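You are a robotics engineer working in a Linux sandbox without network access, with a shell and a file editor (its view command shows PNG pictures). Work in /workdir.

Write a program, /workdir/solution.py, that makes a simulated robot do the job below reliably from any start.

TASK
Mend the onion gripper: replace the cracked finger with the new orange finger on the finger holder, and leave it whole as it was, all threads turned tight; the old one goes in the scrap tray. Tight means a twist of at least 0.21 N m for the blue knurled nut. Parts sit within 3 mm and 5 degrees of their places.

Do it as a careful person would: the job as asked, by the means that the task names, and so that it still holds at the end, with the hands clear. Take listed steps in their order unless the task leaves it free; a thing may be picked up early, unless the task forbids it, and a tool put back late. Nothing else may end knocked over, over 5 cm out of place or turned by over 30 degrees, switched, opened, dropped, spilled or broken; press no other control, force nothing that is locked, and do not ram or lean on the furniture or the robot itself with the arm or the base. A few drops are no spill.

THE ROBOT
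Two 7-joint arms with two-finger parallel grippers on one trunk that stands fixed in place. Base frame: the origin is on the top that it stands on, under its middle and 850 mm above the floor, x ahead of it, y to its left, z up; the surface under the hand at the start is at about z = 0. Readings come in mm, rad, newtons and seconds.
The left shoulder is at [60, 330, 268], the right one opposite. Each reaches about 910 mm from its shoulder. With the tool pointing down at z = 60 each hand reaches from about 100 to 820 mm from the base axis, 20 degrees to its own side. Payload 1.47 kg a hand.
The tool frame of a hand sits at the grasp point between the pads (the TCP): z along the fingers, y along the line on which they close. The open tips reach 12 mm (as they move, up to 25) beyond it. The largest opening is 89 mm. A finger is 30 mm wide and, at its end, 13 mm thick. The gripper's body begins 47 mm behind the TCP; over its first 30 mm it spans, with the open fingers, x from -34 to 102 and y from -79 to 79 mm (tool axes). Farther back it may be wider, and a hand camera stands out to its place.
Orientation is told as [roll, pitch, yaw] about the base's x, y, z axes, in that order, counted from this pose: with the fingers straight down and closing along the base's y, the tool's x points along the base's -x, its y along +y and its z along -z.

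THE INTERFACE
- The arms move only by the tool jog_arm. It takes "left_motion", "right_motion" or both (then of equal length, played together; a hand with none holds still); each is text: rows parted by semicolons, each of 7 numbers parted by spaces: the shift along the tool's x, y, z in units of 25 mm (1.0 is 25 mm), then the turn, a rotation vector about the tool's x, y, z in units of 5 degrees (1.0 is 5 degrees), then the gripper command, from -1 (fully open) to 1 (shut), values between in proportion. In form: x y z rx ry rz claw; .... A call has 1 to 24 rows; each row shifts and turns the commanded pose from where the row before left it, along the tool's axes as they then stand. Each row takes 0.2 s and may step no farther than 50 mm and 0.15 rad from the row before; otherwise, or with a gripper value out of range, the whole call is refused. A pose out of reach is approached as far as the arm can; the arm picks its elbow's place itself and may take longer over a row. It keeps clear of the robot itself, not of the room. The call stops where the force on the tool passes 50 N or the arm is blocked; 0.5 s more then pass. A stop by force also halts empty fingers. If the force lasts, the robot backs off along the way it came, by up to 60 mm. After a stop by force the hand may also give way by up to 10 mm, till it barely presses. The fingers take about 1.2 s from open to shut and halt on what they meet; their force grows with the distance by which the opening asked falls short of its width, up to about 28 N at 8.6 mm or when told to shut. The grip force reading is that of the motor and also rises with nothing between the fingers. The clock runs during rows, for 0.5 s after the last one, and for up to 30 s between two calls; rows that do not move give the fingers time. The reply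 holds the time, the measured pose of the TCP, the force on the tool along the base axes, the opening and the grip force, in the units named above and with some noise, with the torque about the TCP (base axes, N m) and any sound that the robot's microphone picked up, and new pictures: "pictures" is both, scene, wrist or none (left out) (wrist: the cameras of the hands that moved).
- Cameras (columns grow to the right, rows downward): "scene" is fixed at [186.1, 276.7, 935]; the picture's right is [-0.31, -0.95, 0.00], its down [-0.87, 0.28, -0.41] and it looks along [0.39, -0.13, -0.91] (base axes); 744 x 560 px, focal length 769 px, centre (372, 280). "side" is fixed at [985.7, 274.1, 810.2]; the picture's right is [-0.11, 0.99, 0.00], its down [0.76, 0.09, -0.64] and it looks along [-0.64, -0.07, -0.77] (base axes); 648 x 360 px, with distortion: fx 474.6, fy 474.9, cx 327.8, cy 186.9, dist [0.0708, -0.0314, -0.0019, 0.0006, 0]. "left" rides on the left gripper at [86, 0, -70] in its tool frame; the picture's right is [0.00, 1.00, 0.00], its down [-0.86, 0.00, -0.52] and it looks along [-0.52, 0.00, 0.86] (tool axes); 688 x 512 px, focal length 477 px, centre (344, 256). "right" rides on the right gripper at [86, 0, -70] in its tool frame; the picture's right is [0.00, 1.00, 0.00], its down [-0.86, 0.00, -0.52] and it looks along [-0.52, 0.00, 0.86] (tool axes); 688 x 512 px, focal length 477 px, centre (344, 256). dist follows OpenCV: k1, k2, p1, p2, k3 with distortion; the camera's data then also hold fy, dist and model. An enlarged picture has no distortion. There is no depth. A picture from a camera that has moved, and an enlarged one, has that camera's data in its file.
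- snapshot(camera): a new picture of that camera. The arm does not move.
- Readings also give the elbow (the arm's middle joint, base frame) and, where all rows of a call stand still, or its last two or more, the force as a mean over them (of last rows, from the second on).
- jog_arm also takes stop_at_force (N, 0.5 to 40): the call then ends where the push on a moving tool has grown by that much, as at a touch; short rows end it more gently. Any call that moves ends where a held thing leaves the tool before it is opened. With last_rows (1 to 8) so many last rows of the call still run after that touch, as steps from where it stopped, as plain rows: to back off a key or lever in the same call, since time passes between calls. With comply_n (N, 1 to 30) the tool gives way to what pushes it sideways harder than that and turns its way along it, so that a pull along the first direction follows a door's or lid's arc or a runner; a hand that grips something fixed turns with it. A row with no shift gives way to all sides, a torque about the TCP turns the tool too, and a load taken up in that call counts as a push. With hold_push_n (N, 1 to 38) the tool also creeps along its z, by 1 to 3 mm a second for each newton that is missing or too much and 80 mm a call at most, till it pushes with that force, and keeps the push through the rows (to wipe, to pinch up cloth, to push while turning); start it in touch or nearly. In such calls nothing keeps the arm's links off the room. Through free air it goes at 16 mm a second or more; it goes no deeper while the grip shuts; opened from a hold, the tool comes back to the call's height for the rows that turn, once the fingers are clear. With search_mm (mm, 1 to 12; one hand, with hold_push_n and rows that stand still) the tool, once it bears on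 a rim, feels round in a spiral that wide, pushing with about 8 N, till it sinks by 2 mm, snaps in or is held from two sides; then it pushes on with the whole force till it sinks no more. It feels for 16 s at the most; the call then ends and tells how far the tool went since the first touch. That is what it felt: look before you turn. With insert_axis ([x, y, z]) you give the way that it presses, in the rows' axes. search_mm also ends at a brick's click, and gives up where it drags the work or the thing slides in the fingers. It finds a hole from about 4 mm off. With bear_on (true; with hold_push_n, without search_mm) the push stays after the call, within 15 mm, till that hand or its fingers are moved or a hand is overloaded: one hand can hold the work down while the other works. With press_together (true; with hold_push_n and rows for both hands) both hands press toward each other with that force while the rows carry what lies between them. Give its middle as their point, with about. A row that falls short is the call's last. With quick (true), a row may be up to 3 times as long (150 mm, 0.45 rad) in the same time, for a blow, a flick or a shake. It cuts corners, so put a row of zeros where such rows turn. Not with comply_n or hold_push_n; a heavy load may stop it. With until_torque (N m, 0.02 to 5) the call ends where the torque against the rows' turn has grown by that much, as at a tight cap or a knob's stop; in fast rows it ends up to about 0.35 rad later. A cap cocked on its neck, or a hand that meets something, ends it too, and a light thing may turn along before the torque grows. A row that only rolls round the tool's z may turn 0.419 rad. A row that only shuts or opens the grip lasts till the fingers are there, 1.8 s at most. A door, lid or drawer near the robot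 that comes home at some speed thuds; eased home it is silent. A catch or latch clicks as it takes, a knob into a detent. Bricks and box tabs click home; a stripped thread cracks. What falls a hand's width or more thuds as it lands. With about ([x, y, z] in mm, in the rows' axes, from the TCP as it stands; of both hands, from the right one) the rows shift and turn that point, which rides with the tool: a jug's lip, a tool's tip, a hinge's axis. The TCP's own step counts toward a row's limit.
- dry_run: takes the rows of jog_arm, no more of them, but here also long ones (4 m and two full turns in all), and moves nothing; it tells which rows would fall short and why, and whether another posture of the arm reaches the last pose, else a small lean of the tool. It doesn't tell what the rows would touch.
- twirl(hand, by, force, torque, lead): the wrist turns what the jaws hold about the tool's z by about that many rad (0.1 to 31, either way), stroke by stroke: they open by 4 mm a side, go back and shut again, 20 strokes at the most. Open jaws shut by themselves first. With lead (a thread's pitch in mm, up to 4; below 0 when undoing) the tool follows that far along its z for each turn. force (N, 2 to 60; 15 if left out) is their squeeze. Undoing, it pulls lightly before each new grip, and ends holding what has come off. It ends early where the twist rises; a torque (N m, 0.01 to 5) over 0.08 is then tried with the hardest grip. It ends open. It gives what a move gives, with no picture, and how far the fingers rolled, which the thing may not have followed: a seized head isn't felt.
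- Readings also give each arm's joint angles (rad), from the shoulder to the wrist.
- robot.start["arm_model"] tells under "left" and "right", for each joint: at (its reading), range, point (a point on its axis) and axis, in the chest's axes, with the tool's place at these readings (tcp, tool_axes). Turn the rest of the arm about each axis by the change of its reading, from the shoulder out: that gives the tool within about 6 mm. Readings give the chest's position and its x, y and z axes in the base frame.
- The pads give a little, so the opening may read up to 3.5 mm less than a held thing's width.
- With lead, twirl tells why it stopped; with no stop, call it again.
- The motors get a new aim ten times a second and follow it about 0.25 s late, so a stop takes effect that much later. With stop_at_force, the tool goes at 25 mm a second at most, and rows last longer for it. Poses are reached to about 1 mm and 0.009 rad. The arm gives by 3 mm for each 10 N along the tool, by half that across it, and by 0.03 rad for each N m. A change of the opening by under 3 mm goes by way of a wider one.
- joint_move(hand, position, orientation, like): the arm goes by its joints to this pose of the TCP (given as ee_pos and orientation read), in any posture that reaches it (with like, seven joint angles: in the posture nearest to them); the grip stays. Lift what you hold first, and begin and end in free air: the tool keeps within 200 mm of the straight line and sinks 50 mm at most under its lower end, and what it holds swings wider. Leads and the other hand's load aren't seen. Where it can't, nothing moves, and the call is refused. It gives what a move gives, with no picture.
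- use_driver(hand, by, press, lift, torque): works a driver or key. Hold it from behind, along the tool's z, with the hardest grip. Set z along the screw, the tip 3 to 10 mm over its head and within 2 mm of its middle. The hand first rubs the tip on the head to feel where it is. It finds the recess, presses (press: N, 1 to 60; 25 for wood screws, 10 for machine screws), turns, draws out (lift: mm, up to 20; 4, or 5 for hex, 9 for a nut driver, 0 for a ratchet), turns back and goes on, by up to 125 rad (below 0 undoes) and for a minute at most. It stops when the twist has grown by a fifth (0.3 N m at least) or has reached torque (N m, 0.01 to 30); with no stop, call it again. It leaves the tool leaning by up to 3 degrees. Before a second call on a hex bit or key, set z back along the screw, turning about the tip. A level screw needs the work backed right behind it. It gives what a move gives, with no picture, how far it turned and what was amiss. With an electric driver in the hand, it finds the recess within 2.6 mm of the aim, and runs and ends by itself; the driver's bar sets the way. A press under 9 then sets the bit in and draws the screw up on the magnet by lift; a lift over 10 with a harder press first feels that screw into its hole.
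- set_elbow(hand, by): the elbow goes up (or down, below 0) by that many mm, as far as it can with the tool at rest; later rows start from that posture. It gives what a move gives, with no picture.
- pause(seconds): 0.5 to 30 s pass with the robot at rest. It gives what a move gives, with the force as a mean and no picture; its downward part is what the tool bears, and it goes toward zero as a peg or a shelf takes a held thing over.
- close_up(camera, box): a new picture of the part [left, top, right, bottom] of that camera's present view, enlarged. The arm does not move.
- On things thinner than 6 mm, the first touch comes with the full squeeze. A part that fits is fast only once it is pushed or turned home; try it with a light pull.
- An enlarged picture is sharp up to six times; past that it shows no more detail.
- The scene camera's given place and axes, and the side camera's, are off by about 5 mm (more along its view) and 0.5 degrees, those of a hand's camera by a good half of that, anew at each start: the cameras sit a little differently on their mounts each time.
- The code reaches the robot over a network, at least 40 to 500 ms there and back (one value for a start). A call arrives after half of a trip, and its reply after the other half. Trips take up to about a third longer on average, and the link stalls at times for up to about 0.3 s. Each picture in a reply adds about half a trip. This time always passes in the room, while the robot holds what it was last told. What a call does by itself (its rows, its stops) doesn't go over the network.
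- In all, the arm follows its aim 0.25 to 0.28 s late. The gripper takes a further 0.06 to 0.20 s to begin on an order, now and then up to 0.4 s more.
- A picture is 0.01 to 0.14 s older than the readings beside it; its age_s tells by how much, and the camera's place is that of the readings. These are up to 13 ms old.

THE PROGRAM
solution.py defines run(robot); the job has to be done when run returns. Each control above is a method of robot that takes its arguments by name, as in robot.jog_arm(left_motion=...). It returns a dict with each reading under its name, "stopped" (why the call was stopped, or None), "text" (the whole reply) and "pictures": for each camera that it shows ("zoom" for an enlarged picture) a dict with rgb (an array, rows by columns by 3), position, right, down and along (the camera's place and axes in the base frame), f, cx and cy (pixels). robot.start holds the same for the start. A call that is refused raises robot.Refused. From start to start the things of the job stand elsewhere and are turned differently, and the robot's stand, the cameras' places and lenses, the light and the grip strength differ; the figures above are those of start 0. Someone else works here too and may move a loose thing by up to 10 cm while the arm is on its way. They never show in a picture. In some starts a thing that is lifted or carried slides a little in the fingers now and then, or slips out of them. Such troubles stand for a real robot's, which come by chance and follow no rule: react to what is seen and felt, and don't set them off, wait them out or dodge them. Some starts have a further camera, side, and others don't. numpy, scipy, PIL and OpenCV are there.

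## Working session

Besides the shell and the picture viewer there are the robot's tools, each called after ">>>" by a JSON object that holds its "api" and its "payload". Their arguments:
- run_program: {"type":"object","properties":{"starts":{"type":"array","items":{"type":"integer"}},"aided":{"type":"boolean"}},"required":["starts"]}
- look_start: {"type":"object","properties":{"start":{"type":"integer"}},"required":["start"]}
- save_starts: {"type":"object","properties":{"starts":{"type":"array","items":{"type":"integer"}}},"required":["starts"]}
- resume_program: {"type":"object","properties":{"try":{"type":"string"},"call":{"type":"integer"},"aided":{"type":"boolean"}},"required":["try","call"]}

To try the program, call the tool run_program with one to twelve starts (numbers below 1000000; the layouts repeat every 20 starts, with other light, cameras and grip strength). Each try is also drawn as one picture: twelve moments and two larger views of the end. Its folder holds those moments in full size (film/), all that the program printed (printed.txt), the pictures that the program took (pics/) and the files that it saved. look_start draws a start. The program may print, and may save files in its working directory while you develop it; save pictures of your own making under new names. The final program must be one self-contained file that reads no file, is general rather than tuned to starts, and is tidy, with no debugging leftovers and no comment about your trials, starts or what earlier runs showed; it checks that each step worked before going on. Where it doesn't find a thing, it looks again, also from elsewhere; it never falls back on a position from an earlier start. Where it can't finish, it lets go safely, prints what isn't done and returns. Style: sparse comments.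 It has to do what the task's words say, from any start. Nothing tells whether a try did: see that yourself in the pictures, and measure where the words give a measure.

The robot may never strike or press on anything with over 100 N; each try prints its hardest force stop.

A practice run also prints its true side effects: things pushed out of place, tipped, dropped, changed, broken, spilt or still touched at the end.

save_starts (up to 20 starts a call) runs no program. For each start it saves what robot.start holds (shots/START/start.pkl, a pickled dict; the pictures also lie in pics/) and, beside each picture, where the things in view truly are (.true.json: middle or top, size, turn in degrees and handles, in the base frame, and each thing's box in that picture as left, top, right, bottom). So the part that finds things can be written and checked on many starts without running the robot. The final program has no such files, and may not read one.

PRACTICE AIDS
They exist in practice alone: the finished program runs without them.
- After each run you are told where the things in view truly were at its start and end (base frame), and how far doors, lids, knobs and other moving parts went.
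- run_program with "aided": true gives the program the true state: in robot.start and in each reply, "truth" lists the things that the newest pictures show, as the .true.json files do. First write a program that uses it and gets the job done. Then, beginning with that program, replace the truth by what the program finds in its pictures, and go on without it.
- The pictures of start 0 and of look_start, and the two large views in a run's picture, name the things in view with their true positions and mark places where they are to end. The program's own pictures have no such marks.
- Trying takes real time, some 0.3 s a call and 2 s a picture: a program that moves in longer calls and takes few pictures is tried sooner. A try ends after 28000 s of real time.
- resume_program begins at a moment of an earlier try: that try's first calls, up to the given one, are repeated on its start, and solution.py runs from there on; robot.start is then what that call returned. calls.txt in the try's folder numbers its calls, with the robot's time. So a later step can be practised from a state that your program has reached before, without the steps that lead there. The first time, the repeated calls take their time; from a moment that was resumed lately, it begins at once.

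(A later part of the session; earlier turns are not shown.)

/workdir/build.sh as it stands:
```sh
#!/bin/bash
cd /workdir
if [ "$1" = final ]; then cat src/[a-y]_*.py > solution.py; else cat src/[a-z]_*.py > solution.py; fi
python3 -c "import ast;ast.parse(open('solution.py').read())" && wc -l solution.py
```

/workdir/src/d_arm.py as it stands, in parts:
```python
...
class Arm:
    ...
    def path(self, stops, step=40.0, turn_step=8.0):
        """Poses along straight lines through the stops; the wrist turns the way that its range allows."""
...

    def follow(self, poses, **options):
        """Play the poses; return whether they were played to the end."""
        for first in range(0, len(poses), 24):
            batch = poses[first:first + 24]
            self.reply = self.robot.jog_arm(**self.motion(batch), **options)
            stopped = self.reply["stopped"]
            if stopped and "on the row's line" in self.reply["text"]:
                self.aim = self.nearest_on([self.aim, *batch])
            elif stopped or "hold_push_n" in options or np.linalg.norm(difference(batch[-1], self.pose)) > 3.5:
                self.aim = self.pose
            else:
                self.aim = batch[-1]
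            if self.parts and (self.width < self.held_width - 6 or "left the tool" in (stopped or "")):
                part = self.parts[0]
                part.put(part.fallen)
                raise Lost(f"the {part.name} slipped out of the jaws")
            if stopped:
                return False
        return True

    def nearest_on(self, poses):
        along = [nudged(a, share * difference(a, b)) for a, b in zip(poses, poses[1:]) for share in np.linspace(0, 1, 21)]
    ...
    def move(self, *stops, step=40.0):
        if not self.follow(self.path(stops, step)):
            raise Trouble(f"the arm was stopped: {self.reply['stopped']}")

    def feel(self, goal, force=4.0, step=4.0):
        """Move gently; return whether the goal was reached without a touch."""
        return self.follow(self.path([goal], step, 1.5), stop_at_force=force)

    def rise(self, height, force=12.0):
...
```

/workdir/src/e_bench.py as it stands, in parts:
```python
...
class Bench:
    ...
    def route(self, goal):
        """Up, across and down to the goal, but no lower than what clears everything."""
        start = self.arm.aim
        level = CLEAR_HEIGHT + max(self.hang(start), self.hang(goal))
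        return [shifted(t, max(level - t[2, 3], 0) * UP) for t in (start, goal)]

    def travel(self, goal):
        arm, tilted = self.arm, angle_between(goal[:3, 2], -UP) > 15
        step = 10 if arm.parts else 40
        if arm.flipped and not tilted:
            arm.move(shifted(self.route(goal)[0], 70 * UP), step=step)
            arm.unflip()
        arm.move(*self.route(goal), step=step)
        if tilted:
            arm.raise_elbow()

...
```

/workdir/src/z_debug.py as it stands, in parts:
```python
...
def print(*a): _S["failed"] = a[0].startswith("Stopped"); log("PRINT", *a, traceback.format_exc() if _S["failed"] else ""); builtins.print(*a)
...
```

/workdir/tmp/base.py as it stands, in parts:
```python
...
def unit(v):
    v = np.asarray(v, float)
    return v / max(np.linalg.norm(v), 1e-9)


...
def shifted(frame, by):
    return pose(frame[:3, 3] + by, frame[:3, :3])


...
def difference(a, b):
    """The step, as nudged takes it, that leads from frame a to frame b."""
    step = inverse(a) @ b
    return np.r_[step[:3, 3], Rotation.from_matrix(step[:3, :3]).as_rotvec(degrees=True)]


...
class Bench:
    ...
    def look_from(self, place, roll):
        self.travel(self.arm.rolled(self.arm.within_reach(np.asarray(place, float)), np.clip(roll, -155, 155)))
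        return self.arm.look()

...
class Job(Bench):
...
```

View /workdir/runs/027_start203/film.png

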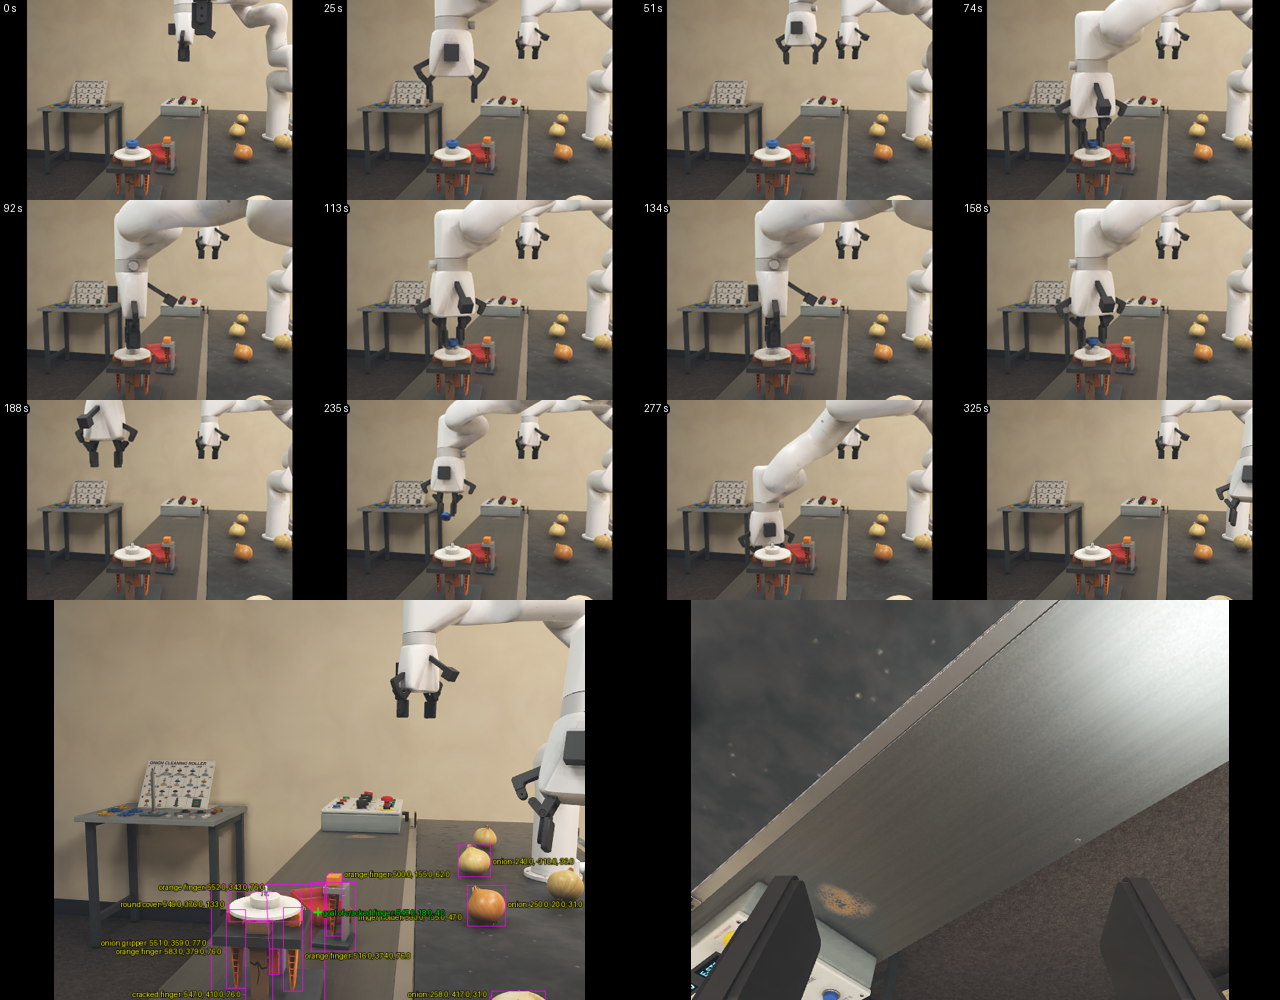

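```bash
cd /workdir && cat runs/027_start203/printed.txt | head -30; for f in runs/027_start203/pics/1[2-9]*.json runs/027_start203/pics/2*.json; do echo -n "$f "; python3 -c "
import json,sys
d=json.load(open('$f')); print({k:d[k] for k in d if k in ('position','along','right')})"; done; cat src/z_debug.py; cat lg.sh
```

```text
Looking again: the nut slipped out of the jaws.
Stopped: row 1 steps farther than a row can; nothing moved. Not done: take the nut off, take the cover off, find the cracked finger, scrap the cracked finger, fit the new finger, put the cover back, screw the nut on, tighten the nut.
runs/027_start203/pics/121_left.json {'position': [497.2, 444.2, 253.2], 'right': [0.7912, 0.6116, 0.0026], 'along': [0.3195, -0.4097, -0.8545]}
runs/027_start203/pics/127_left.json {'position': [691.9, 317.2, 269.7], 'right': [0.7892, -0.6141, -0.0022], 'along': [-0.3203, -0.4085, -0.8548]}
runs/027_start203/pics/129_left.json {'position': [705.6, 134.4, 270.0], 'right': [-0.6803, -0.7329, 0.001], 'along': [-0.3795, 0.3511, -0.8559]}
runs/027_start203/pics/132_left.json {'position': [648.6, 392.9, 420.5], 'right': [0.9923, -0.1245, 0.0011], 'along': [-0.0635, -0.5141, -0.8554]}
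runs/027_start203/pics/134_left.json {'position': [596.1, 311.9, 272.1], 'right': [0.9815, -0.1919, 0.0011], 'along': [-0.0977, -0.5046, -0.8578]}
runs/027_start203/pics/137_left.json {'position': [690.8, 152.9, 271.1], 'right': [-0.266, -0.964, 0.001], 'along': [-0.4987, 0.1367, -0.8559]}
runs/027_start203/pics/150_left.json {'position': [586.2, 198.4, 178.5], 'right': [-0.5527, 0.8334, 0.0011], 'along': [-0.128, -0.0835, -0.9883]}
runs/027_start203/pics/157_left.json {'position': [586.4, 197.9, 182.7], 'right': [-0.5528, 0.8333, 0.001], 'along': [-0.1277, -0.0836, -0.9883]}
runs/027_start203/pics/163_left.json {'position': [675.8, 93.9, 212.7], 'right': [-0.8775, -0.4795, 0.0014], 'along': [-0.4419, 0.8077, -0.3904]}
runs/027_start203/pics/171_left.json {'position': [644.8, 87.9, 273.6], 'right': [-0.9679, -0.2513, -0.0008], 'along': [-0.1294, 0.501, -0.8557]}
runs/027_start203/pics/173_left.json {'position': [489.7, 174.3, 268.2], 'right': [-0.2706, 0.9626, -0.0018], 'along': [0.5009, 0.1392, -0.8543]}
runs/027_start203/pics/180_left.json {'position': [658.4, 133.4, 149.8], 'right': [-0.8593, -0.5116, 0.0074], 'along': [-0.2703, 0.4415, -0.8556]}
runs/027_start203/pics/187_left.json {'position': [654.8, 130.6, 154.6], 'right': [-0.8858, -0.4639, 0.0092], 'along': [-0.2479, 0.4564, -0.8545]}
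runs/027_start203/pics/191_left.json {'position': [691.2, 123.9, 216.5], 'right': [-0.7404, -0.6721, -0.0005], 'along': [-0.6124, 0.675, -0.4115]}
runs/027_start203/pics/200_left.json {'position': [691.9, 122.5, 193.3], 'right': [-0.7345, -0.6786, -0.001], 'along': [-0.6247, 0.6767, -0.3896]}
runs/027_start203/pics/202_left.json {'position': [689.7, 123.3, 201.0], 'right': [-0.7355, -0.6776, 0.0047], 'along': [-0.6254, 0.6763, -0.3893]}
runs/027_start203/pics/204_left.json {'position': [687.8, 122.6, 209.7], 'right': [-0.7365, -0.6765, 0.0033], 'along': [-0.6234, 0.6768, -0.3915]}


# ================================================================ development only
import builtins, pickle, time, traceback
_log = open("log.txt", "w")
np.set_printoptions(precision=1, suppress=True, linewidth=220)
_S = {"job": None, "truth": [], "t": 0, "n": 0, "shots": [], "depth": 0}
def log(*a): builtins.print("%6.1f #%d" % (_S["t"], _S["n"]), " " * _S["depth"], *a, file=_log, flush=True)
def ps(p): return "none" if p is None else "[%.1f %.1f %.1f y%.0f l%.1f]" % (*p[:3, 3], heading(p[:, 0]), lean(p))
_NAMES = {"onion gripper": "onion gripper", "finger holder": "finger holder", "scrap tray": "scrap tray", "nut": "blue knurled nut", "cover": "round cover", "cracked finger": "cracked finger", "new finger": "orange finger"}
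_CEN = {"onion gripper": (-17.5, 0, 76.5), "finger holder": (0, 0, 47), "scrap tray": (0, 0, 13), "nut": (0, 0, 8), "cover": (0, 0, 8.5), "cracked finger": (0, 0, -32), "new finger": (0, 0, -32)}
def vs(thing):
    if thing.seat is None: return thing.name + " unknown"
    c = apply(thing.pose, _CEN[thing.name]); t = [x for x in _S["truth"] if x["name"] == _NAMES[thing.name] and "centre" in x]
    if not t: return "%s %s" % (thing.name, ps(thing.pose))
    t = min(t, key=lambda x: np.linalg.norm(c - x["centre"]))
    return "%s %s err %s true yaw %s tilt %s" % (thing.name, ps(thing.pose), c - t["centre"], t["yaw"], t.get("tilt"))
DROP = 0.25
TWIST = False
_rng = np.random.default_rng()
def _maybe_drop(r, name, kw):
    j = _S["job"]
    if name == "jog_arm" and j and j.arm.parts and "left_motion" in kw and _S.get("fuse") is not None and "hold_push_n" not in kw:
        rows = [x.split() for x in kw["left_motion"].split(";")]
        for k, row in enumerate(rows):
            _S["fuse"] -= np.linalg.norm(np.array(row[:3], float)) * 25
            if _S["fuse"] < 0 and k + 3 < len(rows):
                _S["fuse"] = None; rows = rows[:k + 3]
                for x in rows[k:]: x[6] = "%.3f" % max(-1, 1 - 2 * (j.arm.held_width + 10) / OPEN)
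                r.jog_arm(**{**kw, "left_motion": "; ".join(" ".join(x) for x in rows)}); _S["n"] += 1
                out = r.jog_arm(left_motion="0 0 0 0 0 0 1"); log("FORCED DROP of", j.held.name)
                return {**out, "stopped": "the held thing left the tool"}
    return getattr(r, name)(**kw)
_carry = Job.carry
def _carry_with_fuse(self, part, *a):
    _S["fuse"] = _rng.uniform(15, 230) if _rng.random() < DROP else None
    return _carry(self, part, *a)
Job.carry = _carry_with_fuse
class Spy:
    def __init__(s, r): s.r, s.start, s.Refused, s.seen = r, r.start, r.Refused, r.start
    def __getattr__(s, name):
        def call(**kw):
            out = _maybe_drop(s.r, name, kw); _S["n"] += 1; _S["t"] = out.get("t", _S["t"])
            if "left_ee_pos" in out: s.seen = out
            if out.get("pictures") and _S["job"]:
                _S["truth"] = out.get("truth") or []
                j = _S["job"]
                for cam, p in out["pictures"].items():
                    if cam in ("left", "right"):
                        p = dict(p); p["rgb"] = cv2.imencode(".png", np.asarray(p["rgb"], np.uint8))[1]
                        _S["shots"].append(dict(n=_S["n"], cam=cam, pic=p, truth=_S["truth"], pos=s.seen[cam + "_ee_pos"], ori=s.seen[cam + "_orientation"], width=s.seen[cam + "_width"], mount=j.arm.mount.copy(), held=[(q.name, q.seat) for q in j.arm.parts]))
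            if name == "dry_run":
                if "fall short" in out["text"]: log("dry:", out["text"][:150])
            elif name != "snapshot":
                extra = [l.replace("the commanded pose", "cp")[:120] for l in out["text"].split("\n") if not l.startswith(("left_", "right_", "t:", "chest", "left joints", "right joints"))]
                h = "right" if "right_motion" in kw and "left_motion" not in kw else "left"
                opts = {k: v for k, v in kw.items() if "motion" not in k}
                log("  .", name[:5], h[0], opts or "", out[h + "_ee_pos"], np.round(np.degrees(out[h + "_orientation"]), 1), "F", out[h + "_force"], "Tz", out[h + "_ft_torque"][2], "w", out[h + "_width"], "j6", round(out[h + "_joint angles"][5], 1), "j7", out[h + "_joint angles"][6], "el", round(out[h + "_elbow"][2]), extra or "")
            return out
        return call
def _wrap(name, after=None):
    f = getattr(Job, name)
    def g(self, *a, **k):
        if not after: log(">", name, *[x.name for x in a if isinstance(x, Thing)])
        _S["depth"] += not after
        if after: _S["share"] = 0
        try: r = f(self, *a, **k)
        finally: _S["depth"] -= not after
        if after: log(name, "share %.2f" % _S.get("share", 0), after(self, r, *a))
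        return r
    setattr(Job, name, g)
_fit = fit
def fit(*a, **k):
    r = _fit(*a, **k); _S["share"] = max(_S.get("share", 0), r[1]); return r
for _n in dir(Job):
    if _n in "search locate calibrate survey pick set_aside fit_in unscrew screw_on tighten scrap find_cracked carry find line_up give_up".split(): _wrap(_n)
_wrap("refit", lambda s, r, t, *a: "%s %s" % (r, vs(t)))
_wrap("measure", lambda s, r, t, *a: "%s %s" % (r, vs(t)))
_wrap("spot", lambda s, r, t, *a: "%s %s" % (r, vs(t)))
_wrap("check_hold", lambda s, r, *a: "held %s %s" % (ps(pose((0, 0, 0), TOOL_DOWN) @ s.arm.parts[0].seat), vs(s.arm.parts[0])))
_wrap("calibrate", lambda s, r, *a: "%s mount %s" % (vs(s.stand), s.arm.mount))
_init = Job.__init__
def _job_init(self, robot): _init(self, robot); _S["job"] = self
Job.__init__ = _job_init
_run = run
def print(*a): _S["failed"] = a[0].startswith("Stopped"); log("PRINT", *a, traceback.format_exc() if _S["failed"] else ""); builtins.print(*a)
def run(robot):
    try: _run(Spy(robot))
    except Exception: _S["failed"] = True; log(traceback.format_exc()); builtins.print(traceback.format_exc()[-600:])
    j = _S["job"]
    if _S.get("failed"):
        try:
            for p in list(j.arm.parts): p.put(None)
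            j.arm.grip(89); here = j.arm.pose[:3, 3]
            for roll in (85, -95):
                j.look_from(np.r_[here[:2], 350] + 90 * j.arm.rolled(here, roll)[:3, 0], roll)
                log("TRUTH", [(x["name"], x["centre"], x["yaw"], x.get("tilt")) for x in _S["truth"] if "centre" in x and x["name"] != "onion"])
            j.robot.snapshot(camera="scene")
        except Exception: log(traceback.format_exc())
    elif TWIST:
        try:
            j.grip_nut(0, COVER_TOP + NUT_GRIP_HEIGHT)
            for way in (1, -1):
                for k in range(16):
                    j.arm.follow([j.arm.aim @ flat(0, 0, 0, 0.4 * way)] * 3); tz = j.arm.reading("ft_torque")[2]
                    if k % 2 or abs(tz) > 0.26: j.arm.look()
                    log("TWIST", way, tz, round(yaw_of(j.arm.pose), 2), [x["yaw"] for x in _S["truth"] if x["name"] in ("blue knurled nut", "onion gripper")])
                    if way > 0 and abs(tz) > 0.26: break
            j.arm.grip(45); j.arm.rise(30)
        except Exception: log(traceback.format_exc())
    pickle.dump(_S["shots"], open("shots.pkl", "wb"))
#!/bin/bash
# lg.sh run from to [all]
sed -e 's/\["stopped in row \([0-9]*\) (left hand): the force on the tool changed by as much as was asked.*/TOUCH\1/' -e "s/{'stop_at_force': \([0-9.]*\)}/f\1/" -e 's/  */ /g' -e 's/\. jog_a l/./' /workdir/runs/$1/log.txt | awk -v a=$2 -v b=$3 '{n=substr($2,2)+0} n>=a&&n<=b' | cut -c1-${4:-190}
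```

```bash
cd /workdir && cp solution.py tmp/base.py && cat >> solution.py <<'EOF'

def run(robot):
    print(robot.start["text"])
EOF
echo ok
```

```text
ok
```

>>> {"api": "resume_program", "payload": {"try": "027_start203", "call": 165}}

```text
start 203: the program ran to its end; ended at 303 s after 0 calls; force stops 0; side effects: none; picture: runs/028_start203/film.png
truly, at the start (base frame, mm): onion gripper middle [551.0, 359.0, 77.0], turned -176.0 degrees; orange finger middle [552.0, 343.0, 76.0], turned -176.0 degrees; orange finger middle [584.0, 379.0, 76.0], turned -86.0 degrees; orange finger middle [516.0, 374.0, 76.0], turned -86.0 degrees; orange finger middle [500.0, 155.0, 62.0], turned 86.0 degrees; round cover middle [549.0, 376.0, 132.0], turned -175.0 degrees; blue knurled nut middle [550.0, 376.0, 149.0], turned -176.0 degrees; cracked finger middle [547.0, 410.0, 76.0], turned -176.0 degrees; grip scrap top [547.0, 18.0, 4.0], turned 120.0 degrees; finger holder middle [500.0, 155.0, 47.0], turned 86.0 degrees; scrap tray middle [547.0, 18.0, 13.0], turned 120.0 degrees; onion middle [250.0, 20.0, 31.0], turned 0.0 degrees; onion middle [266.0, 496.0, 36.0], turned 0.0 degrees; onion middle [258.0, 417.0, 31.0], turned 0.0 degrees
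truly, at the end (base frame, mm): onion gripper middle [551.0, 359.0, 77.0], turned -176.0 degrees; orange finger middle [552.0, 342.0, 76.0], turned -175.0 degrees; orange finger middle [583.0, 379.0, 76.0], turned -86.0 degrees; orange finger middle [516.0, 374.0, 76.0], turned -86.0 degrees; orange finger middle [500.0, 155.0, 62.0], turned 86.0 degrees; round cover middle [549.0, 376.0, 133.0], turned -175.0 degrees; blue knurled nut middle [596.0, 226.0, 8.0], turned -144.0 degrees; cracked finger middle [547.0, 410.0, 76.0], turned -175.0 degrees; grip scrap top [547.0, 18.0, 4.0], turned 120.0 degrees; finger holder middle [500.0, 155.0, 47.0], turned 86.0 degrees; scrap tray middle [547.0, 18.0, 13.0], turned 120.0 degrees; onion middle [240.0, -310.0, 36.0], turned 0.0 degrees; onion middle [250.0, 20.0, 31.0], turned 0.0 degrees; onion middle [258.0, 417.0, 31.0], turned 0.0 degrees
t: 302.8
left_ee_pos: [616.2, 204.5, 194.7]
left_orientation: [0.003, -0.619, 2.302]
left_force: [0.0, 0.5, -0.2]
left_ft_torque: [0.01, -0.03, 0.0]
left_width: 43.3
left_gripper_force: 0.0
left_joint angles: [0.37, 1.143, -0.051, 0.389, -0.281, 2.149, -0.59]
left_elbow: [328.2, 229.2, 344.4]
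left hand out of reach, approached as far as the arm can: row 4 (row 4: the arm is stretched; short by 11.0 mm and 0.0 rad)
right_ee_pos: [380.0, -329.7, 377.3]
right_orientation: [0.002, -0.005, -0.7]
right_force: [0.5, 0.8, -0.2]
right_ft_torque: [-0.04, 0.02, -0.01]
right_width: 89.0
right_gripper_force: 0.0
right_joint angles: [0.243, -0.531, -0.168, 2.096, -0.089, 1.566, -2.344]
right_elbow: [-37.0, -365.1, 546.4]
left joints allow a turn about the tool's z of: [2.443, -3.665]
chest position: [0.2, 0.1, 267.9]
chest axes: [[1.0, 0.0, 0.0], [0.0, 1.0, 0.0], [0.0, 0.0, 1.0]]
```

```bash
cd /workdir && cp tmp/base.py solution.py && cat >> solution.py <<'EOF'

class Spy:
    def __init__(s, r): s.r, s.start, s.Refused = r, r.start, r.Refused
    def __getattr__(s, name):
        def call(**kw):
            out = getattr(s.r, name)(**kw)
            if name != "snapshot":
                extra = [l[:300] for l in out["text"].split("\n") if not l.startswith(("left_", "right_", "t:", "chest", "left joints", "right joints"))]
                print(name, len(kw.get("left_motion", "").split(";")), out.get("t"), out.get("left_ee_pos"), out.get("left_orientation"), out.get("left_joint angles"), "STOPPED", out["stopped"], extra)
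            return out
        return call

def run(robot):
    job = Job(Spy(robot))
    for place, roll in (((620, 200, 200), 30), ((620, 200, 200), -60), ((620, 290, 350), 85), ((620, 110, 350), -95)):
        try:
            print("goal", place, roll, job.arm.roll(job.arm.aim), job.arm.wrist)
            job.look_from(place, roll)
        except Exception as e:
            print("EXC", e)
EOF
echo ok
```

```text
ok
```

>>> {"api": "resume_program", "payload": {"try": "027_start203", "call": 165}}

```text
start 203: the program ran to its end; ended at 322 s after 9 calls; force stops 0; side effects: none; picture: runs/029_start203/film.png
truly, at the start (base frame, mm): onion gripper middle [551.0, 359.0, 77.0], turned -176.0 degrees; orange finger middle [552.0, 343.0, 76.0], turned -176.0 degrees; orange finger middle [584.0, 379.0, 76.0], turned -86.0 degrees; orange finger middle [516.0, 374.0, 76.0], turned -86.0 degrees; orange finger middle [500.0, 155.0, 62.0], turned 86.0 degrees; round cover middle [549.0, 376.0, 132.0], turned -175.0 degrees; blue knurled nut middle [550.0, 376.0, 149.0], turned -176.0 degrees; cracked finger middle [547.0, 410.0, 76.0], turned -176.0 degrees; grip scrap top [547.0, 18.0, 4.0], turned 120.0 degrees; finger holder middle [500.0, 155.0, 47.0], turned 86.0 degrees; scrap tray middle [547.0, 18.0, 13.0], turned 120.0 degrees; onion middle [250.0, 20.0, 31.0], turned 0.0 degrees; onion middle [266.0, 496.0, 36.0], turned 0.0 degrees; onion middle [258.0, 417.0, 31.0], turned 0.0 degrees
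truly, at the end (base frame, mm): onion gripper middle [551.0, 359.0, 77.0], turned -176.0 degrees; orange finger middle [552.0, 342.0, 76.0], turned -175.0 degrees; orange finger middle [583.0, 379.0, 76.0], turned -86.0 degrees; orange finger middle [516.0, 374.0, 76.0], turned -86.0 degrees; orange finger middle [500.0, 155.0, 62.0], turned 86.0 degrees; round cover middle [549.0, 376.0, 133.0], turned -175.0 degrees; blue knurled nut middle [596.0, 226.0, 8.0], turned -144.0 degrees; cracked finger middle [547.0, 410.0, 76.0], turned -175.0 degrees; grip scrap top [547.0, 18.0, 4.0], turned 120.0 degrees; finger holder middle [500.0, 155.0, 47.0], turned 86.0 degrees; scrap tray middle [547.0, 18.0, 13.0], turned 120.0 degrees; onion middle [240.0, -310.0, 36.0], turned 0.0 degrees
goal (620, 200, 200) 30 -35.334963843330456 -33.80450991271857
jog_arm 11 306.1 [621.4, 198.8, 204.4] [0.004, -0.005, -2.84] [0.576, 0.408, -0.422, 1.611, 0.185, 1.164, 0.412] STOPPED None []
goal (620, 200, 200) -60 29.99999999999997 23.605861159389917
jog_arm 13 309.7 [621.5, 199.5, 198.3] [0.0, 0.0, 1.868] [0.407, 0.387, -0.213, 1.628, 0.089, 1.134, -1.103] STOPPED None []
goal (620, 290, 350) 85 -60.00000000000003 -63.1972448029298
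jog_arm 21 315.0 [621.6, 289.9, 349.2] [-0.003, 0.0, -1.721] [0.541, 0.382, -0.637, 1.269, 0.223, 1.566, 1.358] STOPPED None []
goal (620, 110, 350) -95 85.0 77.8076685787658
jog_arm 24 320.7 [623.2, 123.5, 348.2] [0.002, 0.0, 1.391] [0.428, 0.499, -0.122, 1.023, 0.059, 1.623, -1.429] STOPPED None []
jog_arm 2 321.8 [619.5, 110.0, 350.9] [-0.001, 0.0, 1.11] [0.417, 0.506, -0.072, 1.004, 0.035, 1.63, -1.676] STOPPED None []
```

```bash
cd /workdir && cp tmp/base.py solution.py && ./lg.sh 025_start126 95 155 200 | grep -v "dry:" | head -90
```

```text
 178.4 #95 . [478.3, 368.1, 176.0] [-0.3 0. 42.3] F [1.4, -1.4, 0.0] Tz -0.02 w 29.3 j6 0.9 j7 -2.553 el 565 
 181.8 #96 . [478.2, 367.4, 177.7] [ -0.2 -0.1 -16.4] F [1.9, -1.5, 0.5] Tz 0.01 w 29.3 j6 1.0 j7 2.552 el 559 
 183.7 #97 . f4 [478.1, 368.1, 185.0] [ -0.2 0.1 -16.7] F [-0.9, -0.1, -0.1] Tz 0.02 w 29.3 j6 1.0 j7 2.541 el 559 
 183.7 #97 > set_aside
 183.7 #98 check_hold share 0.93 held [-0.7 0.0 -27.9 y97 l0.2] nut [477.3 368.3 157.1 y81 l0.2] err [0.4 0.3 0.1] true yaw 62.0 tilt 0
 183.7 #100 FORCED DROP of nut
 187.1 #101 . [495.2, 360.8, 203.2] [ -0.1 -0.1 -28.9] F [0.1, 0.8, 0.4] Tz -0.04 w 0.0 j6 1.0 j7 2.409 el 559 
 187.1 #101 PRINT Looking again: the nut slipped out of the jaws. 
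 188.7 #102 . [495.2, 360.8, 203.2] [ -0.1 -0.1 -28.9] F [-0.8, -0.2, -0.4] Tz -0.03 w 59.7 j6 1.0 j7 2.409 el 559 
 188.7 #102 > find nut
 193.5 #103 . [534.8, 364.2, 200.9] [ -0.3 -0.1 -175.9] F [0.1, -0.4, 0.2] Tz 0.0 w 59.7 j6 1.0 j7 0.086 el 556 
 197.1 #105 . [497.3, 321.6, 201.2] [-0.2 -0.2 88.9] F [-0.4, 0.5, 0.3] Tz -0.01 w 59.7 j6 1.0 j7 -1.691 el 561 
 197.1 #106 measure share 0.00 False nut [494.6 361.1 0.0 y68 l0.0] err [ 16.6 -5.9 -148. ] true yaw 59.0 tilt 0
 200.1 #107 . [480.7, 326.9, 274.6] [-0.3 -0.2 89.5] F [0.0, 0.2, 0.0] Tz 0.01 w 59.7 j6 1.3 j7 -1.801 el 557 
 203.8 #109 . [517.3, 370.7, 275.4] [ -0.3 0. -174.8] F [0.0, 0.6, -0.6] Tz 0.0 w 59.7 j6 1.3 j7 -0.241 el 551 
 203.8 #110 refit share 0.75 True onion gripper [477.2 367.5 0.0 y81 l0.0] err [-0.6 0.2 -0.5] true yaw 171.0 tilt 0
 203.8 #110 measure share 1.00 True nut [477.4 367.6 148.2 y81 l0.0] err [-0.6 0.6 0.2] true yaw 59.0 tilt 0
 203.8 #110 > unscrew
 206.2 #111 . [517.4, 370.6, 275.5] [ -0.3 0. -174.9] F [-0.1, 0.0, 0.6] Tz 0.02 w 41.4 j6 1.3 j7 -0.241 el 551 
 206.2 #111 > locate onion gripper
 211.1 #112 . [476.6, 367.8, 254.5] [ 0.3 0. 29.8] F [0.0, 0.2, 0.0] Tz -0.01 w 41.4 j6 1.2 j7 -2.866 el 561 
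 211.1 #113 refit share 0.78 True onion gripper [477.1 368.0 0.0 y81 l0.0] err [-0.8 0.7 -0.5] true yaw 171.0 tilt 0
 213.0 #114 . [476.3, 367.5, 206.7] [ 0.4 0. 29.9] F [-0.4, -0.2, 0.7] Tz 0.02 w 41.4 j6 1.0 j7 -2.847 el 562 
 213.9 #115 . f4.0 [476.3, 367.5, 206.6] [ 0.4 0. 30. ] F [0.2, -0.5, 1.4] Tz 0.03 w 41.4 j6 1.0 j7 -2.847 el 562 
 213.9 #116 refit share 0.79 True onion gripper [477.3 367.7 0.0 y81 l0.0] err [-0.5 0.4 -0.5] true yaw 171.0 tilt 0
 216.0 #117 . f4.0 [476.9, 366.5, 191.2] [ 0.4 0. 30. ] F [-0.2, -0.3, 0.7] Tz -0.01 w 41.4 j6 1.0 j7 -2.827 el 560 
 217.2 #118 . f4.0 [477.8, 367.5, 179.7] [ 0.4 0. 30. ] F [-0.2, 0.1, 0.4] Tz -0.01 w 41.4 j6 1.0 j7 -2.813 el 562 
 218.1 #119 . [477.7, 367.5, 179.7] [ 0.4 0. 36. ] F [-0.1, 0.1, 0.8] Tz 0.0 w 41.4 j6 1.0 j7 -2.709 el 563 
 218.1 #120 refit share 0.82 True onion gripper [477.5 367.9 0.0 y80 l0.0] err [-0.5 0.6 -0.5] true yaw 171.0 tilt 0
 219.6 #121 . f4.0 [476.7, 366.6, 175.8] [ 0.4 0. 36.1] F [0.0, -0.5, -1.1] Tz 0.0 w 41.4 j6 0.9 j7 -2.705 el 563 
 220.4 #122 . f4.0 [477.1, 368.2, 176.1] [ 0.4 0. 36.1] F [-0.3, 0.2, 0.1] Tz 0.01 w 41.4 j6 0.9 j7 -2.705 el 562 
 221.9 #123 . [477.8, 367.6, 176.2] [ 0.2 -0.1 36. ] F [1.6, -2.7, 0.1] Tz 0.03 w 29.7 j6 0.9 j7 -2.707 el 562 
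 223.3 #124 . [478.4, 368.2, 176.1] [ 0. 0. 47.4] F [2.4, -1.0, 0.8] Tz -0.46 w 29.3 j6 0.9 j7 -2.515 el 562 
 226.8 #125 . [477.7, 365.5, 175.3] [ -0.2 0.5 -12.8] F [-4.5, -8.1, -0.4] Tz -0.11 w 29.3 j6 1.3 j7 2.136 el 456 
 228.1 #126 . f4 [477.9, 363.9, 175.4] [ -0.4 0.6 -12.5] F [-3.9, -4.7, 0.2] Tz 0.01 w 29.3 j6 1.3 j7 2.145 el 456 TOUCH3
 229.1 #127 . [477.9, 363.9, 175.4] [ -0.4 0.6 -12.5] F [-3.8, -4.1, 0.3] Tz 0.01 w 29.3 j6 1.3 j7 2.145 el 458 
 231.2 #128 . [478.1, 363.7, 175.4] [ -0.5 0.7 -12.2] F [1.0, 0.0, -0.1] Tz 0.02 w 40.9 j6 1.3 j7 2.15 el 458 
 234.4 #129 . [478.0, 365.5, 175.2] [ 0.5 0.5 68.8] F [0.5, -0.1, -0.8] Tz -0.03 w 40.9 j6 1.0 j7 -2.143 el 564 
 234.4 #130 refit share 0.45 False onion gripper [477.5 367.9 0.0 y80 l0.0] err [-3.5 4.6 -0.5] true yaw 176.0 tilt 0
 235.8 #131 . f4.0 [477.5, 367.9, 175.2] [ 0. 0. 69.1] F [-0.1, -0.9, 0.3] Tz 0.01 w 40.9 j6 0.9 j7 -2.149 el 561 
 236.7 #132 . f4.0 [477.6, 367.9, 176.4] [-0.1 0. 69.1] F [0.2, -0.3, -0.6] Tz 0.05 w 40.9 j6 0.9 j7 -2.149 el 563 
 238.1 #133 . [479.6, 367.2, 177.5] [-0.4 -0.1 69.1] F [3.5, -1.8, 0.2] Tz -0.01 w 29.7 j6 0.9 j7 -2.15 el 563 
 241.4 #134 . [480.3, 367.3, 178.3] [ 0. -0.8 -12.7] F [7.7, -0.3, -0.1] Tz 0.01 w 29.7 j6 1.3 j7 2.129 el 457 
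 243.2 #135 . f4 [477.6, 368.3, 184.9] [ -0.1 -0.1 -12.8] F [0.3, 0.4, 0.5] Tz 0.03 w 29.7 j6 1.4 j7 2.124 el 454 
 243.2 #135 > set_aside
 243.2 #136 check_hold share 0.80 held [-3.3 -0.0 -28.9 y93 l0.8] nut [474.4 368.9 156.0 y80 l0.7] err [ 0.5 -0.1 -1. ] true yaw -11.0 tilt 2
 247.6 #138 . [602.2, 309.4, 201.2] [ -0.8 -0.8 -106.4] F [0.3, 0.2, -0.4] Tz -0.02 w 29.7 j6 1.3 j7 0.876 el 493 
 247.6 #139 check_hold share 0.78 held [-3.3 0.0 -29.4 y93 l0.8] nut [602.7 312.3 171.8 y-13 l0.8] err [-0.2 -0.8 -1.2] true yaw -105.0 tilt 2
 253.8 #140 . f4.0 [605.2, 310.1, 80.2] [ 0. -1. -106.3] F [1.0, 0.4, 0.0] Tz -0.01 w 29.7 j6 1.1 j7 0.764 el 451 
 256.0 #141 . f4.0 [607.2, 310.5, 40.7] [ 0.1 -1. -106.3] F [-0.2, 0.1, -0.5] Tz 0.0 w 29.7 j6 1.0 j7 0.737 el 434 
 258.6 #142 . f2.5 [607.0, 310.3, 29.0] [ 0.1 -1. -106.3] F [0.3, -0.8, 0.6] Tz -0.01 w 29.7 j6 1.0 j7 0.724 el 428 TOUCH10
 259.9 #143 . [606.9, 310.3, 28.9] [ 0. -1. -106.3] F [-0.4, -0.5, -0.2] Tz -0.02 w 44.1 j6 1.0 j7 0.724 el 428 
 261.8 #144 . f12.0 [606.5, 310.2, 54.7] [ 0.1 -1. -106.3] F [0.8, 0.5, 0.1] Tz -0.01 w 44.1 j6 1.0 j7 0.744 el 440 
 261.8 #144 > find nut
 264.1 #145 . [609.8, 354.2, 201.9] [ 0.2 -0.2 -87.9] F [0.6, -0.3, -0.4] Tz -0.01 w 44.1 j6 1.3 j7 1.086 el 478 
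 267.8 #147 . [647.5, 311.8, 200.7] [ 0. 0.1 178.3] F [-0.6, -0.5, 1.1] Tz 0.03 w 44.1 j6 1.3 j7 -0.33 el 488 
 267.8 #148 measure share 1.00 True nut [607.9 313.9 0.0 y-13 l0.2] err [-0.1 -0.1 0. ] true yaw -105.0 tilt 0
 267.8 #148 > carry cover
 267.8 #148 > pick cover
 267.8 #149 > locate onion gripper
 276.4 #150 . [478.2, 367.8, 237.8] [ 0.4 0. -99.7] F [-0.8, -0.3, 0.0] Tz 0.0 w 44.1 j6 1.3 j7 0.85 el 523 
 276.4 #151 refit share 0.78 True onion gripper [479.5 368.1 0.0 y90 l0.0] err [-0.5 -0.4 -0.5] true yaw -180.0 tilt 0
 278.3 #153 . [478.4, 367.7, 237.6] [ 0.2 0.1 -99.8] F [0.1, 0.5, -0.1] Tz -0.02 w 50.2 j6 1.3 j7 0.852 el 525 
 279.6 #154 . [479.7, 369.0, 203.6] [ 0. 0. -90.] F [-0.2, 0.0, -0.3] Tz -0.01 w 50.2 j6 1.2 j7 0.99 el 520 
 280.4 #155 . f4.0 [479.8, 369.1, 204.1] [ 0. 0. -90.1] F [-0.5, -0.3, 0.1] Tz 0.03 w 50.2 j6 1.2 j7 0.99 el 520 
```

```bash
cd /workdir && cp -r src tmp/src_027 && python3 - <<'EOF'
import re
def sub(path, old, new):
    s = open(path).read()
    assert s.count(old) == 1, (path, old, s.count(old))
    open(path, "w").write(s.replace(old, new))

sub("src/d_arm.py", '''    def follow(self, poses, **options):
        """Play the poses; return whether they were played to the end."""
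        for first in range(0, len(poses), 24):
            batch = poses[first:first + 24]
''', '''    def is_at(self, tool, slack=10.0):
        return np.linalg.norm(difference(tool, self.pose)) < slack

    def follow(self, poses, **options):
        """Play the poses as far as the arm reaches; return whether nothing stopped it."""
        while poses:
            batch = poses[:24]
''')
sub("src/d_arm.py", '''or np.linalg.norm(difference(batch[-1], self.pose)) > 3.5:''', '''or not self.is_at(batch[-1], 3.5):''')
sub("src/d_arm.py", '''            if stopped:
                return False
        return True

    def nearest_on''', '''            if stopped or not self.is_at(batch[-1]):
                return not stopped
            poses = self.path(poses[24:25]) + poses[25:]
        return True

    def nearest_on''')
sub("src/d_arm.py", '''        return self.follow(self.path([goal], step, 1.5), stop_at_force=force)
''', '''        return self.follow(self.path([goal], step, 1.5), stop_at_force=force) and self.is_at(goal)
''')
sub("src/e_bench.py", '''    def travel(self, goal):
        arm, tilted''', '''    def travel(self, goal):
        """Follow the route; where that overstretches the arm, draw it in and go on."""
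        arm, tilted''')
sub("src/e_bench.py", '''        arm.move(*self.route(goal), step=step)
        if tilted:''', '''        for _ in range(5):
            up, over = self.route(goal)
            arm.move(up, over, step=step)
            if arm.is_at(over, 15):
                break
            arm.feel(shifted(arm.aim, 25 * unit((arm.shoulder - arm.aim[:3, 3]) * (1, 1, 0))), step=5)
        if tilted:''')
EOF
./build.sh final && cp solution.py tmp/base.py && python3 - <<'EOF'
import ast, re, collections
s = open('/workdir/solution.py').read()
t = ast.parse(s)
names = collections.Counter(re.findall(r"[A-Za-z_]\w*", s))
defs = set()
for n in ast.walk(t):
    if isinstance(n, (ast.FunctionDef, ast.ClassDef)): defs.add(n.name)
    if isinstance(n, ast.Name) and isinstance(n.ctx, ast.Store): defs.add(n.id)
    if isinstance(n, ast.Attribute) and isinstance(n.ctx, ast.Store): defs.add(n.attr)
    if isinstance(n, ast.alias): defs.add(n.asname or n.name)
print("once:", [d for d in defs if names[d] < 2])
for f in ast.walk(t):
    if isinstance(f, ast.FunctionDef):
        st = {n.id for n in ast.walk(f) if isinstance(n, ast.Name) and isinstance(n.ctx, ast.Store)} | {a.arg for a in f.args.args}
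        ld = {n.id for n in ast.walk(f) if isinstance(n, ast.Name) and isinstance(n.ctx, ast.Load)}
        u = st - ld - {"_", "self"}
        if u: print(f.name, u)
for i, l in enumerate(s.split("\n"), 1):
    if len(l) > 120: print(i, len(l), l.strip()[:70])
EOF
```

```text
1297 solution.py
once: []
307 129 return [flat(0, 0, level, yaw) @ rest for level in (0, HEAD_TOP - 6) f
322 130 if abs(tool[2, 1]) < (0.5 if tilt == 0 else 0.13) and tool[2, 2] < -0.
514 130 local = np.float32(apply(to_camera @ at, points[pick]))[:, None] + np.
551 128 between = cv2.fillConvexPoly(np.zeros(seen.shape, np.uint8), cv2.conve
554 126 rim = cv2.convexHull(np.float32(places[cv2.dilate(np.uint8(table), dis
576 124 return pose(self.reading("ee_pos"), Rotation.from_euler("xyz", self.re
654 122 along = [nudged(a, share * difference(a, b)) for a, b in zip(poses, po
709 125 self.reply = self.robot.joint_move(hand=self.side, position=tool[:3, 3
825 134 hidden = {roll: np.any([s.hides(apply(tool, CAMERA), points) for s in 
850 122 if share > 0.55 and abs(self.clearance(thing, found)) < 35 and sum(gap
893 127 views = [self.look_at(self.stand, height, roll) for height, roll in ((
956 126 tries = [((0, 0, 0), (4, 3, 2))] + [((x, 0, z), (12, 6, 3, 2)) for x, 
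1018 121 arm.follow(arm.path([shifted(start, 5 * UP), shifted(backed(start, STA
1047 122 cost = np.linalg.norm(self.spots - self.stand.pose[:3, 3], axis=1) - 6
1090 121 ways = ((end, tilt) for tilt in (40, 30, 15, 0, -15, -30) for end in (
1268 127 self.cover, lambda: self.fit_in(COVER_SEAT, STUD_TOP - HEAD_TOP), lamb
```

```bash
cd /workdir && cp tmp/base.py solution.py && cat >> solution.py <<'EOF'

class Spy:
    def __init__(s, r): s.r, s.start, s.Refused = r, r.start, r.Refused
    def __getattr__(s, name):
        def call(**kw):
            out = getattr(s.r, name)(**kw)
            if name != "snapshot":
                extra = [l[-80:] for l in out["text"].split("\n") if not l.startswith(("left_", "right_", "t:", "chest", "left joints", "right joints"))]
                print(name, len(kw.get("left_motion", "").split(";")), out.get("t"), out.get("left_ee_pos"), out.get("left_orientation"), out["stopped"], extra)
            return out
        return call

def run(robot):
    global CLEAR_HEIGHT
    job = Job(Spy(robot))
    CLEAR_HEIGHT = 230
    job.look_from((620, 200, 200), 30)
    CLEAR_HEIGHT = 175
    for place, roll in (((100, 700, 200), 150), ((150, 300, 200), -150), ((900, -300, 200), 150), ((100, 100, 350), -150), ((620, 110, 350), -95)):
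        print("goal", place, roll)
        try:
            job.look_from(place, roll)
        except Exception as e:
            print("EXC", e)
EOF
echo ok
```

```text
ok
```

>>> {"api": "resume_program", "payload": {"try": "027_start203", "call": 165}}

```text
start 203: the program ran to its end; ended at 356 s after 19 calls; force stops 0; side effects: none; picture: runs/030_start203/film.png
truly, at the start (base frame, mm): onion gripper middle [551.0, 359.0, 77.0], turned -176.0 degrees; orange finger middle [552.0, 343.0, 76.0], turned -176.0 degrees; orange finger middle [584.0, 379.0, 76.0], turned -86.0 degrees; orange finger middle [516.0, 374.0, 76.0], turned -86.0 degrees; orange finger middle [500.0, 155.0, 62.0], turned 86.0 degrees; round cover middle [549.0, 376.0, 132.0], turned -175.0 degrees; blue knurled nut middle [550.0, 376.0, 149.0], turned -176.0 degrees; cracked finger middle [547.0, 410.0, 76.0], turned -176.0 degrees; grip scrap top [547.0, 18.0, 4.0], turned 120.0 degrees; finger holder middle [500.0, 155.0, 47.0], turned 86.0 degrees; scrap tray middle [547.0, 18.0, 13.0], turned 120.0 degrees; onion middle [250.0, 20.0, 31.0], turned 0.0 degrees; onion middle [266.0, 496.0, 36.0], turned 0.0 degrees; onion middle [258.0, 417.0, 31.0], turned 0.0 degrees
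truly, at the end (base frame, mm): onion gripper middle [551.0, 359.0, 77.0], turned -176.0 degrees; orange finger middle [552.0, 342.0, 76.0], turned -175.0 degrees; orange finger middle [583.0, 379.0, 76.0], turned -86.0 degrees; orange finger middle [516.0, 374.0, 76.0], turned -86.0 degrees; orange finger middle [500.0, 155.0, 62.0], turned 86.0 degrees; round cover middle [549.0, 376.0, 133.0], turned -175.0 degrees; blue knurled nut middle [596.0, 226.0, 8.0], turned -144.0 degrees; cracked finger middle [547.0, 410.0, 76.0], turned -175.0 degrees; grip scrap top [547.0, 18.0, 4.0], turned 120.0 degrees; finger holder middle [500.0, 155.0, 47.0], turned 86.0 degrees; scrap tray middle [547.0, 18.0, 13.0], turned 120.0 degrees; onion middle [240.0, -310.0, 36.0], turned 0.0 degrees
jog_arm 12 304.2 [615.2, 204.4, 198.7] [0.004, -0.621, 2.302] None ['s the arm can: row 1 (row 1: the arm is stretched; short by 30.0 mm and 0.0 rad)']
jog_arm 6 306.2 [593.2, 208.2, 197.7] [0.003, -0.62, 2.302] None []
jog_arm 12 309.3 [621.5, 199.2, 257.7] [0.004, 0.0, -2.842] None []
goal (100, 700, 200) 150
jog_arm 24 315.1 [193.2, 608.5, 207.8] [-0.002, -0.002, 0.269] None []
jog_arm 5 317.5 [101.4, 699.6, 201.4] [-0.002, 0.0, 0.932] None []
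goal (150, 300, 200) -150
jog_arm 24 323.6 [167.6, 504.1, 200.3] [-0.002, 0.003, -2.227] None []
jog_arm 24 329.1 [238.6, 300.2, 200.7] [0.002, 0.004, 0.75] None []
jog_arm 4 331.3 [248.5, 267.0, 200.9] [0.001, 0.003, 0.203] None []
goal (900, -300, 200) 150
jog_arm 24 337.1 [472.7, 47.5, 201.3] [-0.004, -0.003, -2.941] None []
jog_arm 13 340.4 [597.7, -77.7, 200.6] [-0.002, 0.002, -1.173] None []
goal (100, 100, 350) -150
jog_arm 24 346.3 [330.0, 17.6, 281.0] [-0.007, 0.002, 1.909] None []
jog_arm 20 351.0 [99.2, 100.4, 348.5] [0.005, -0.002, -0.876] None []
goal (620, 110, 350) -95
jog_arm 16 355.3 [619.1, 111.5, 349.7] [0.004, 0.002, 1.112] None []
```

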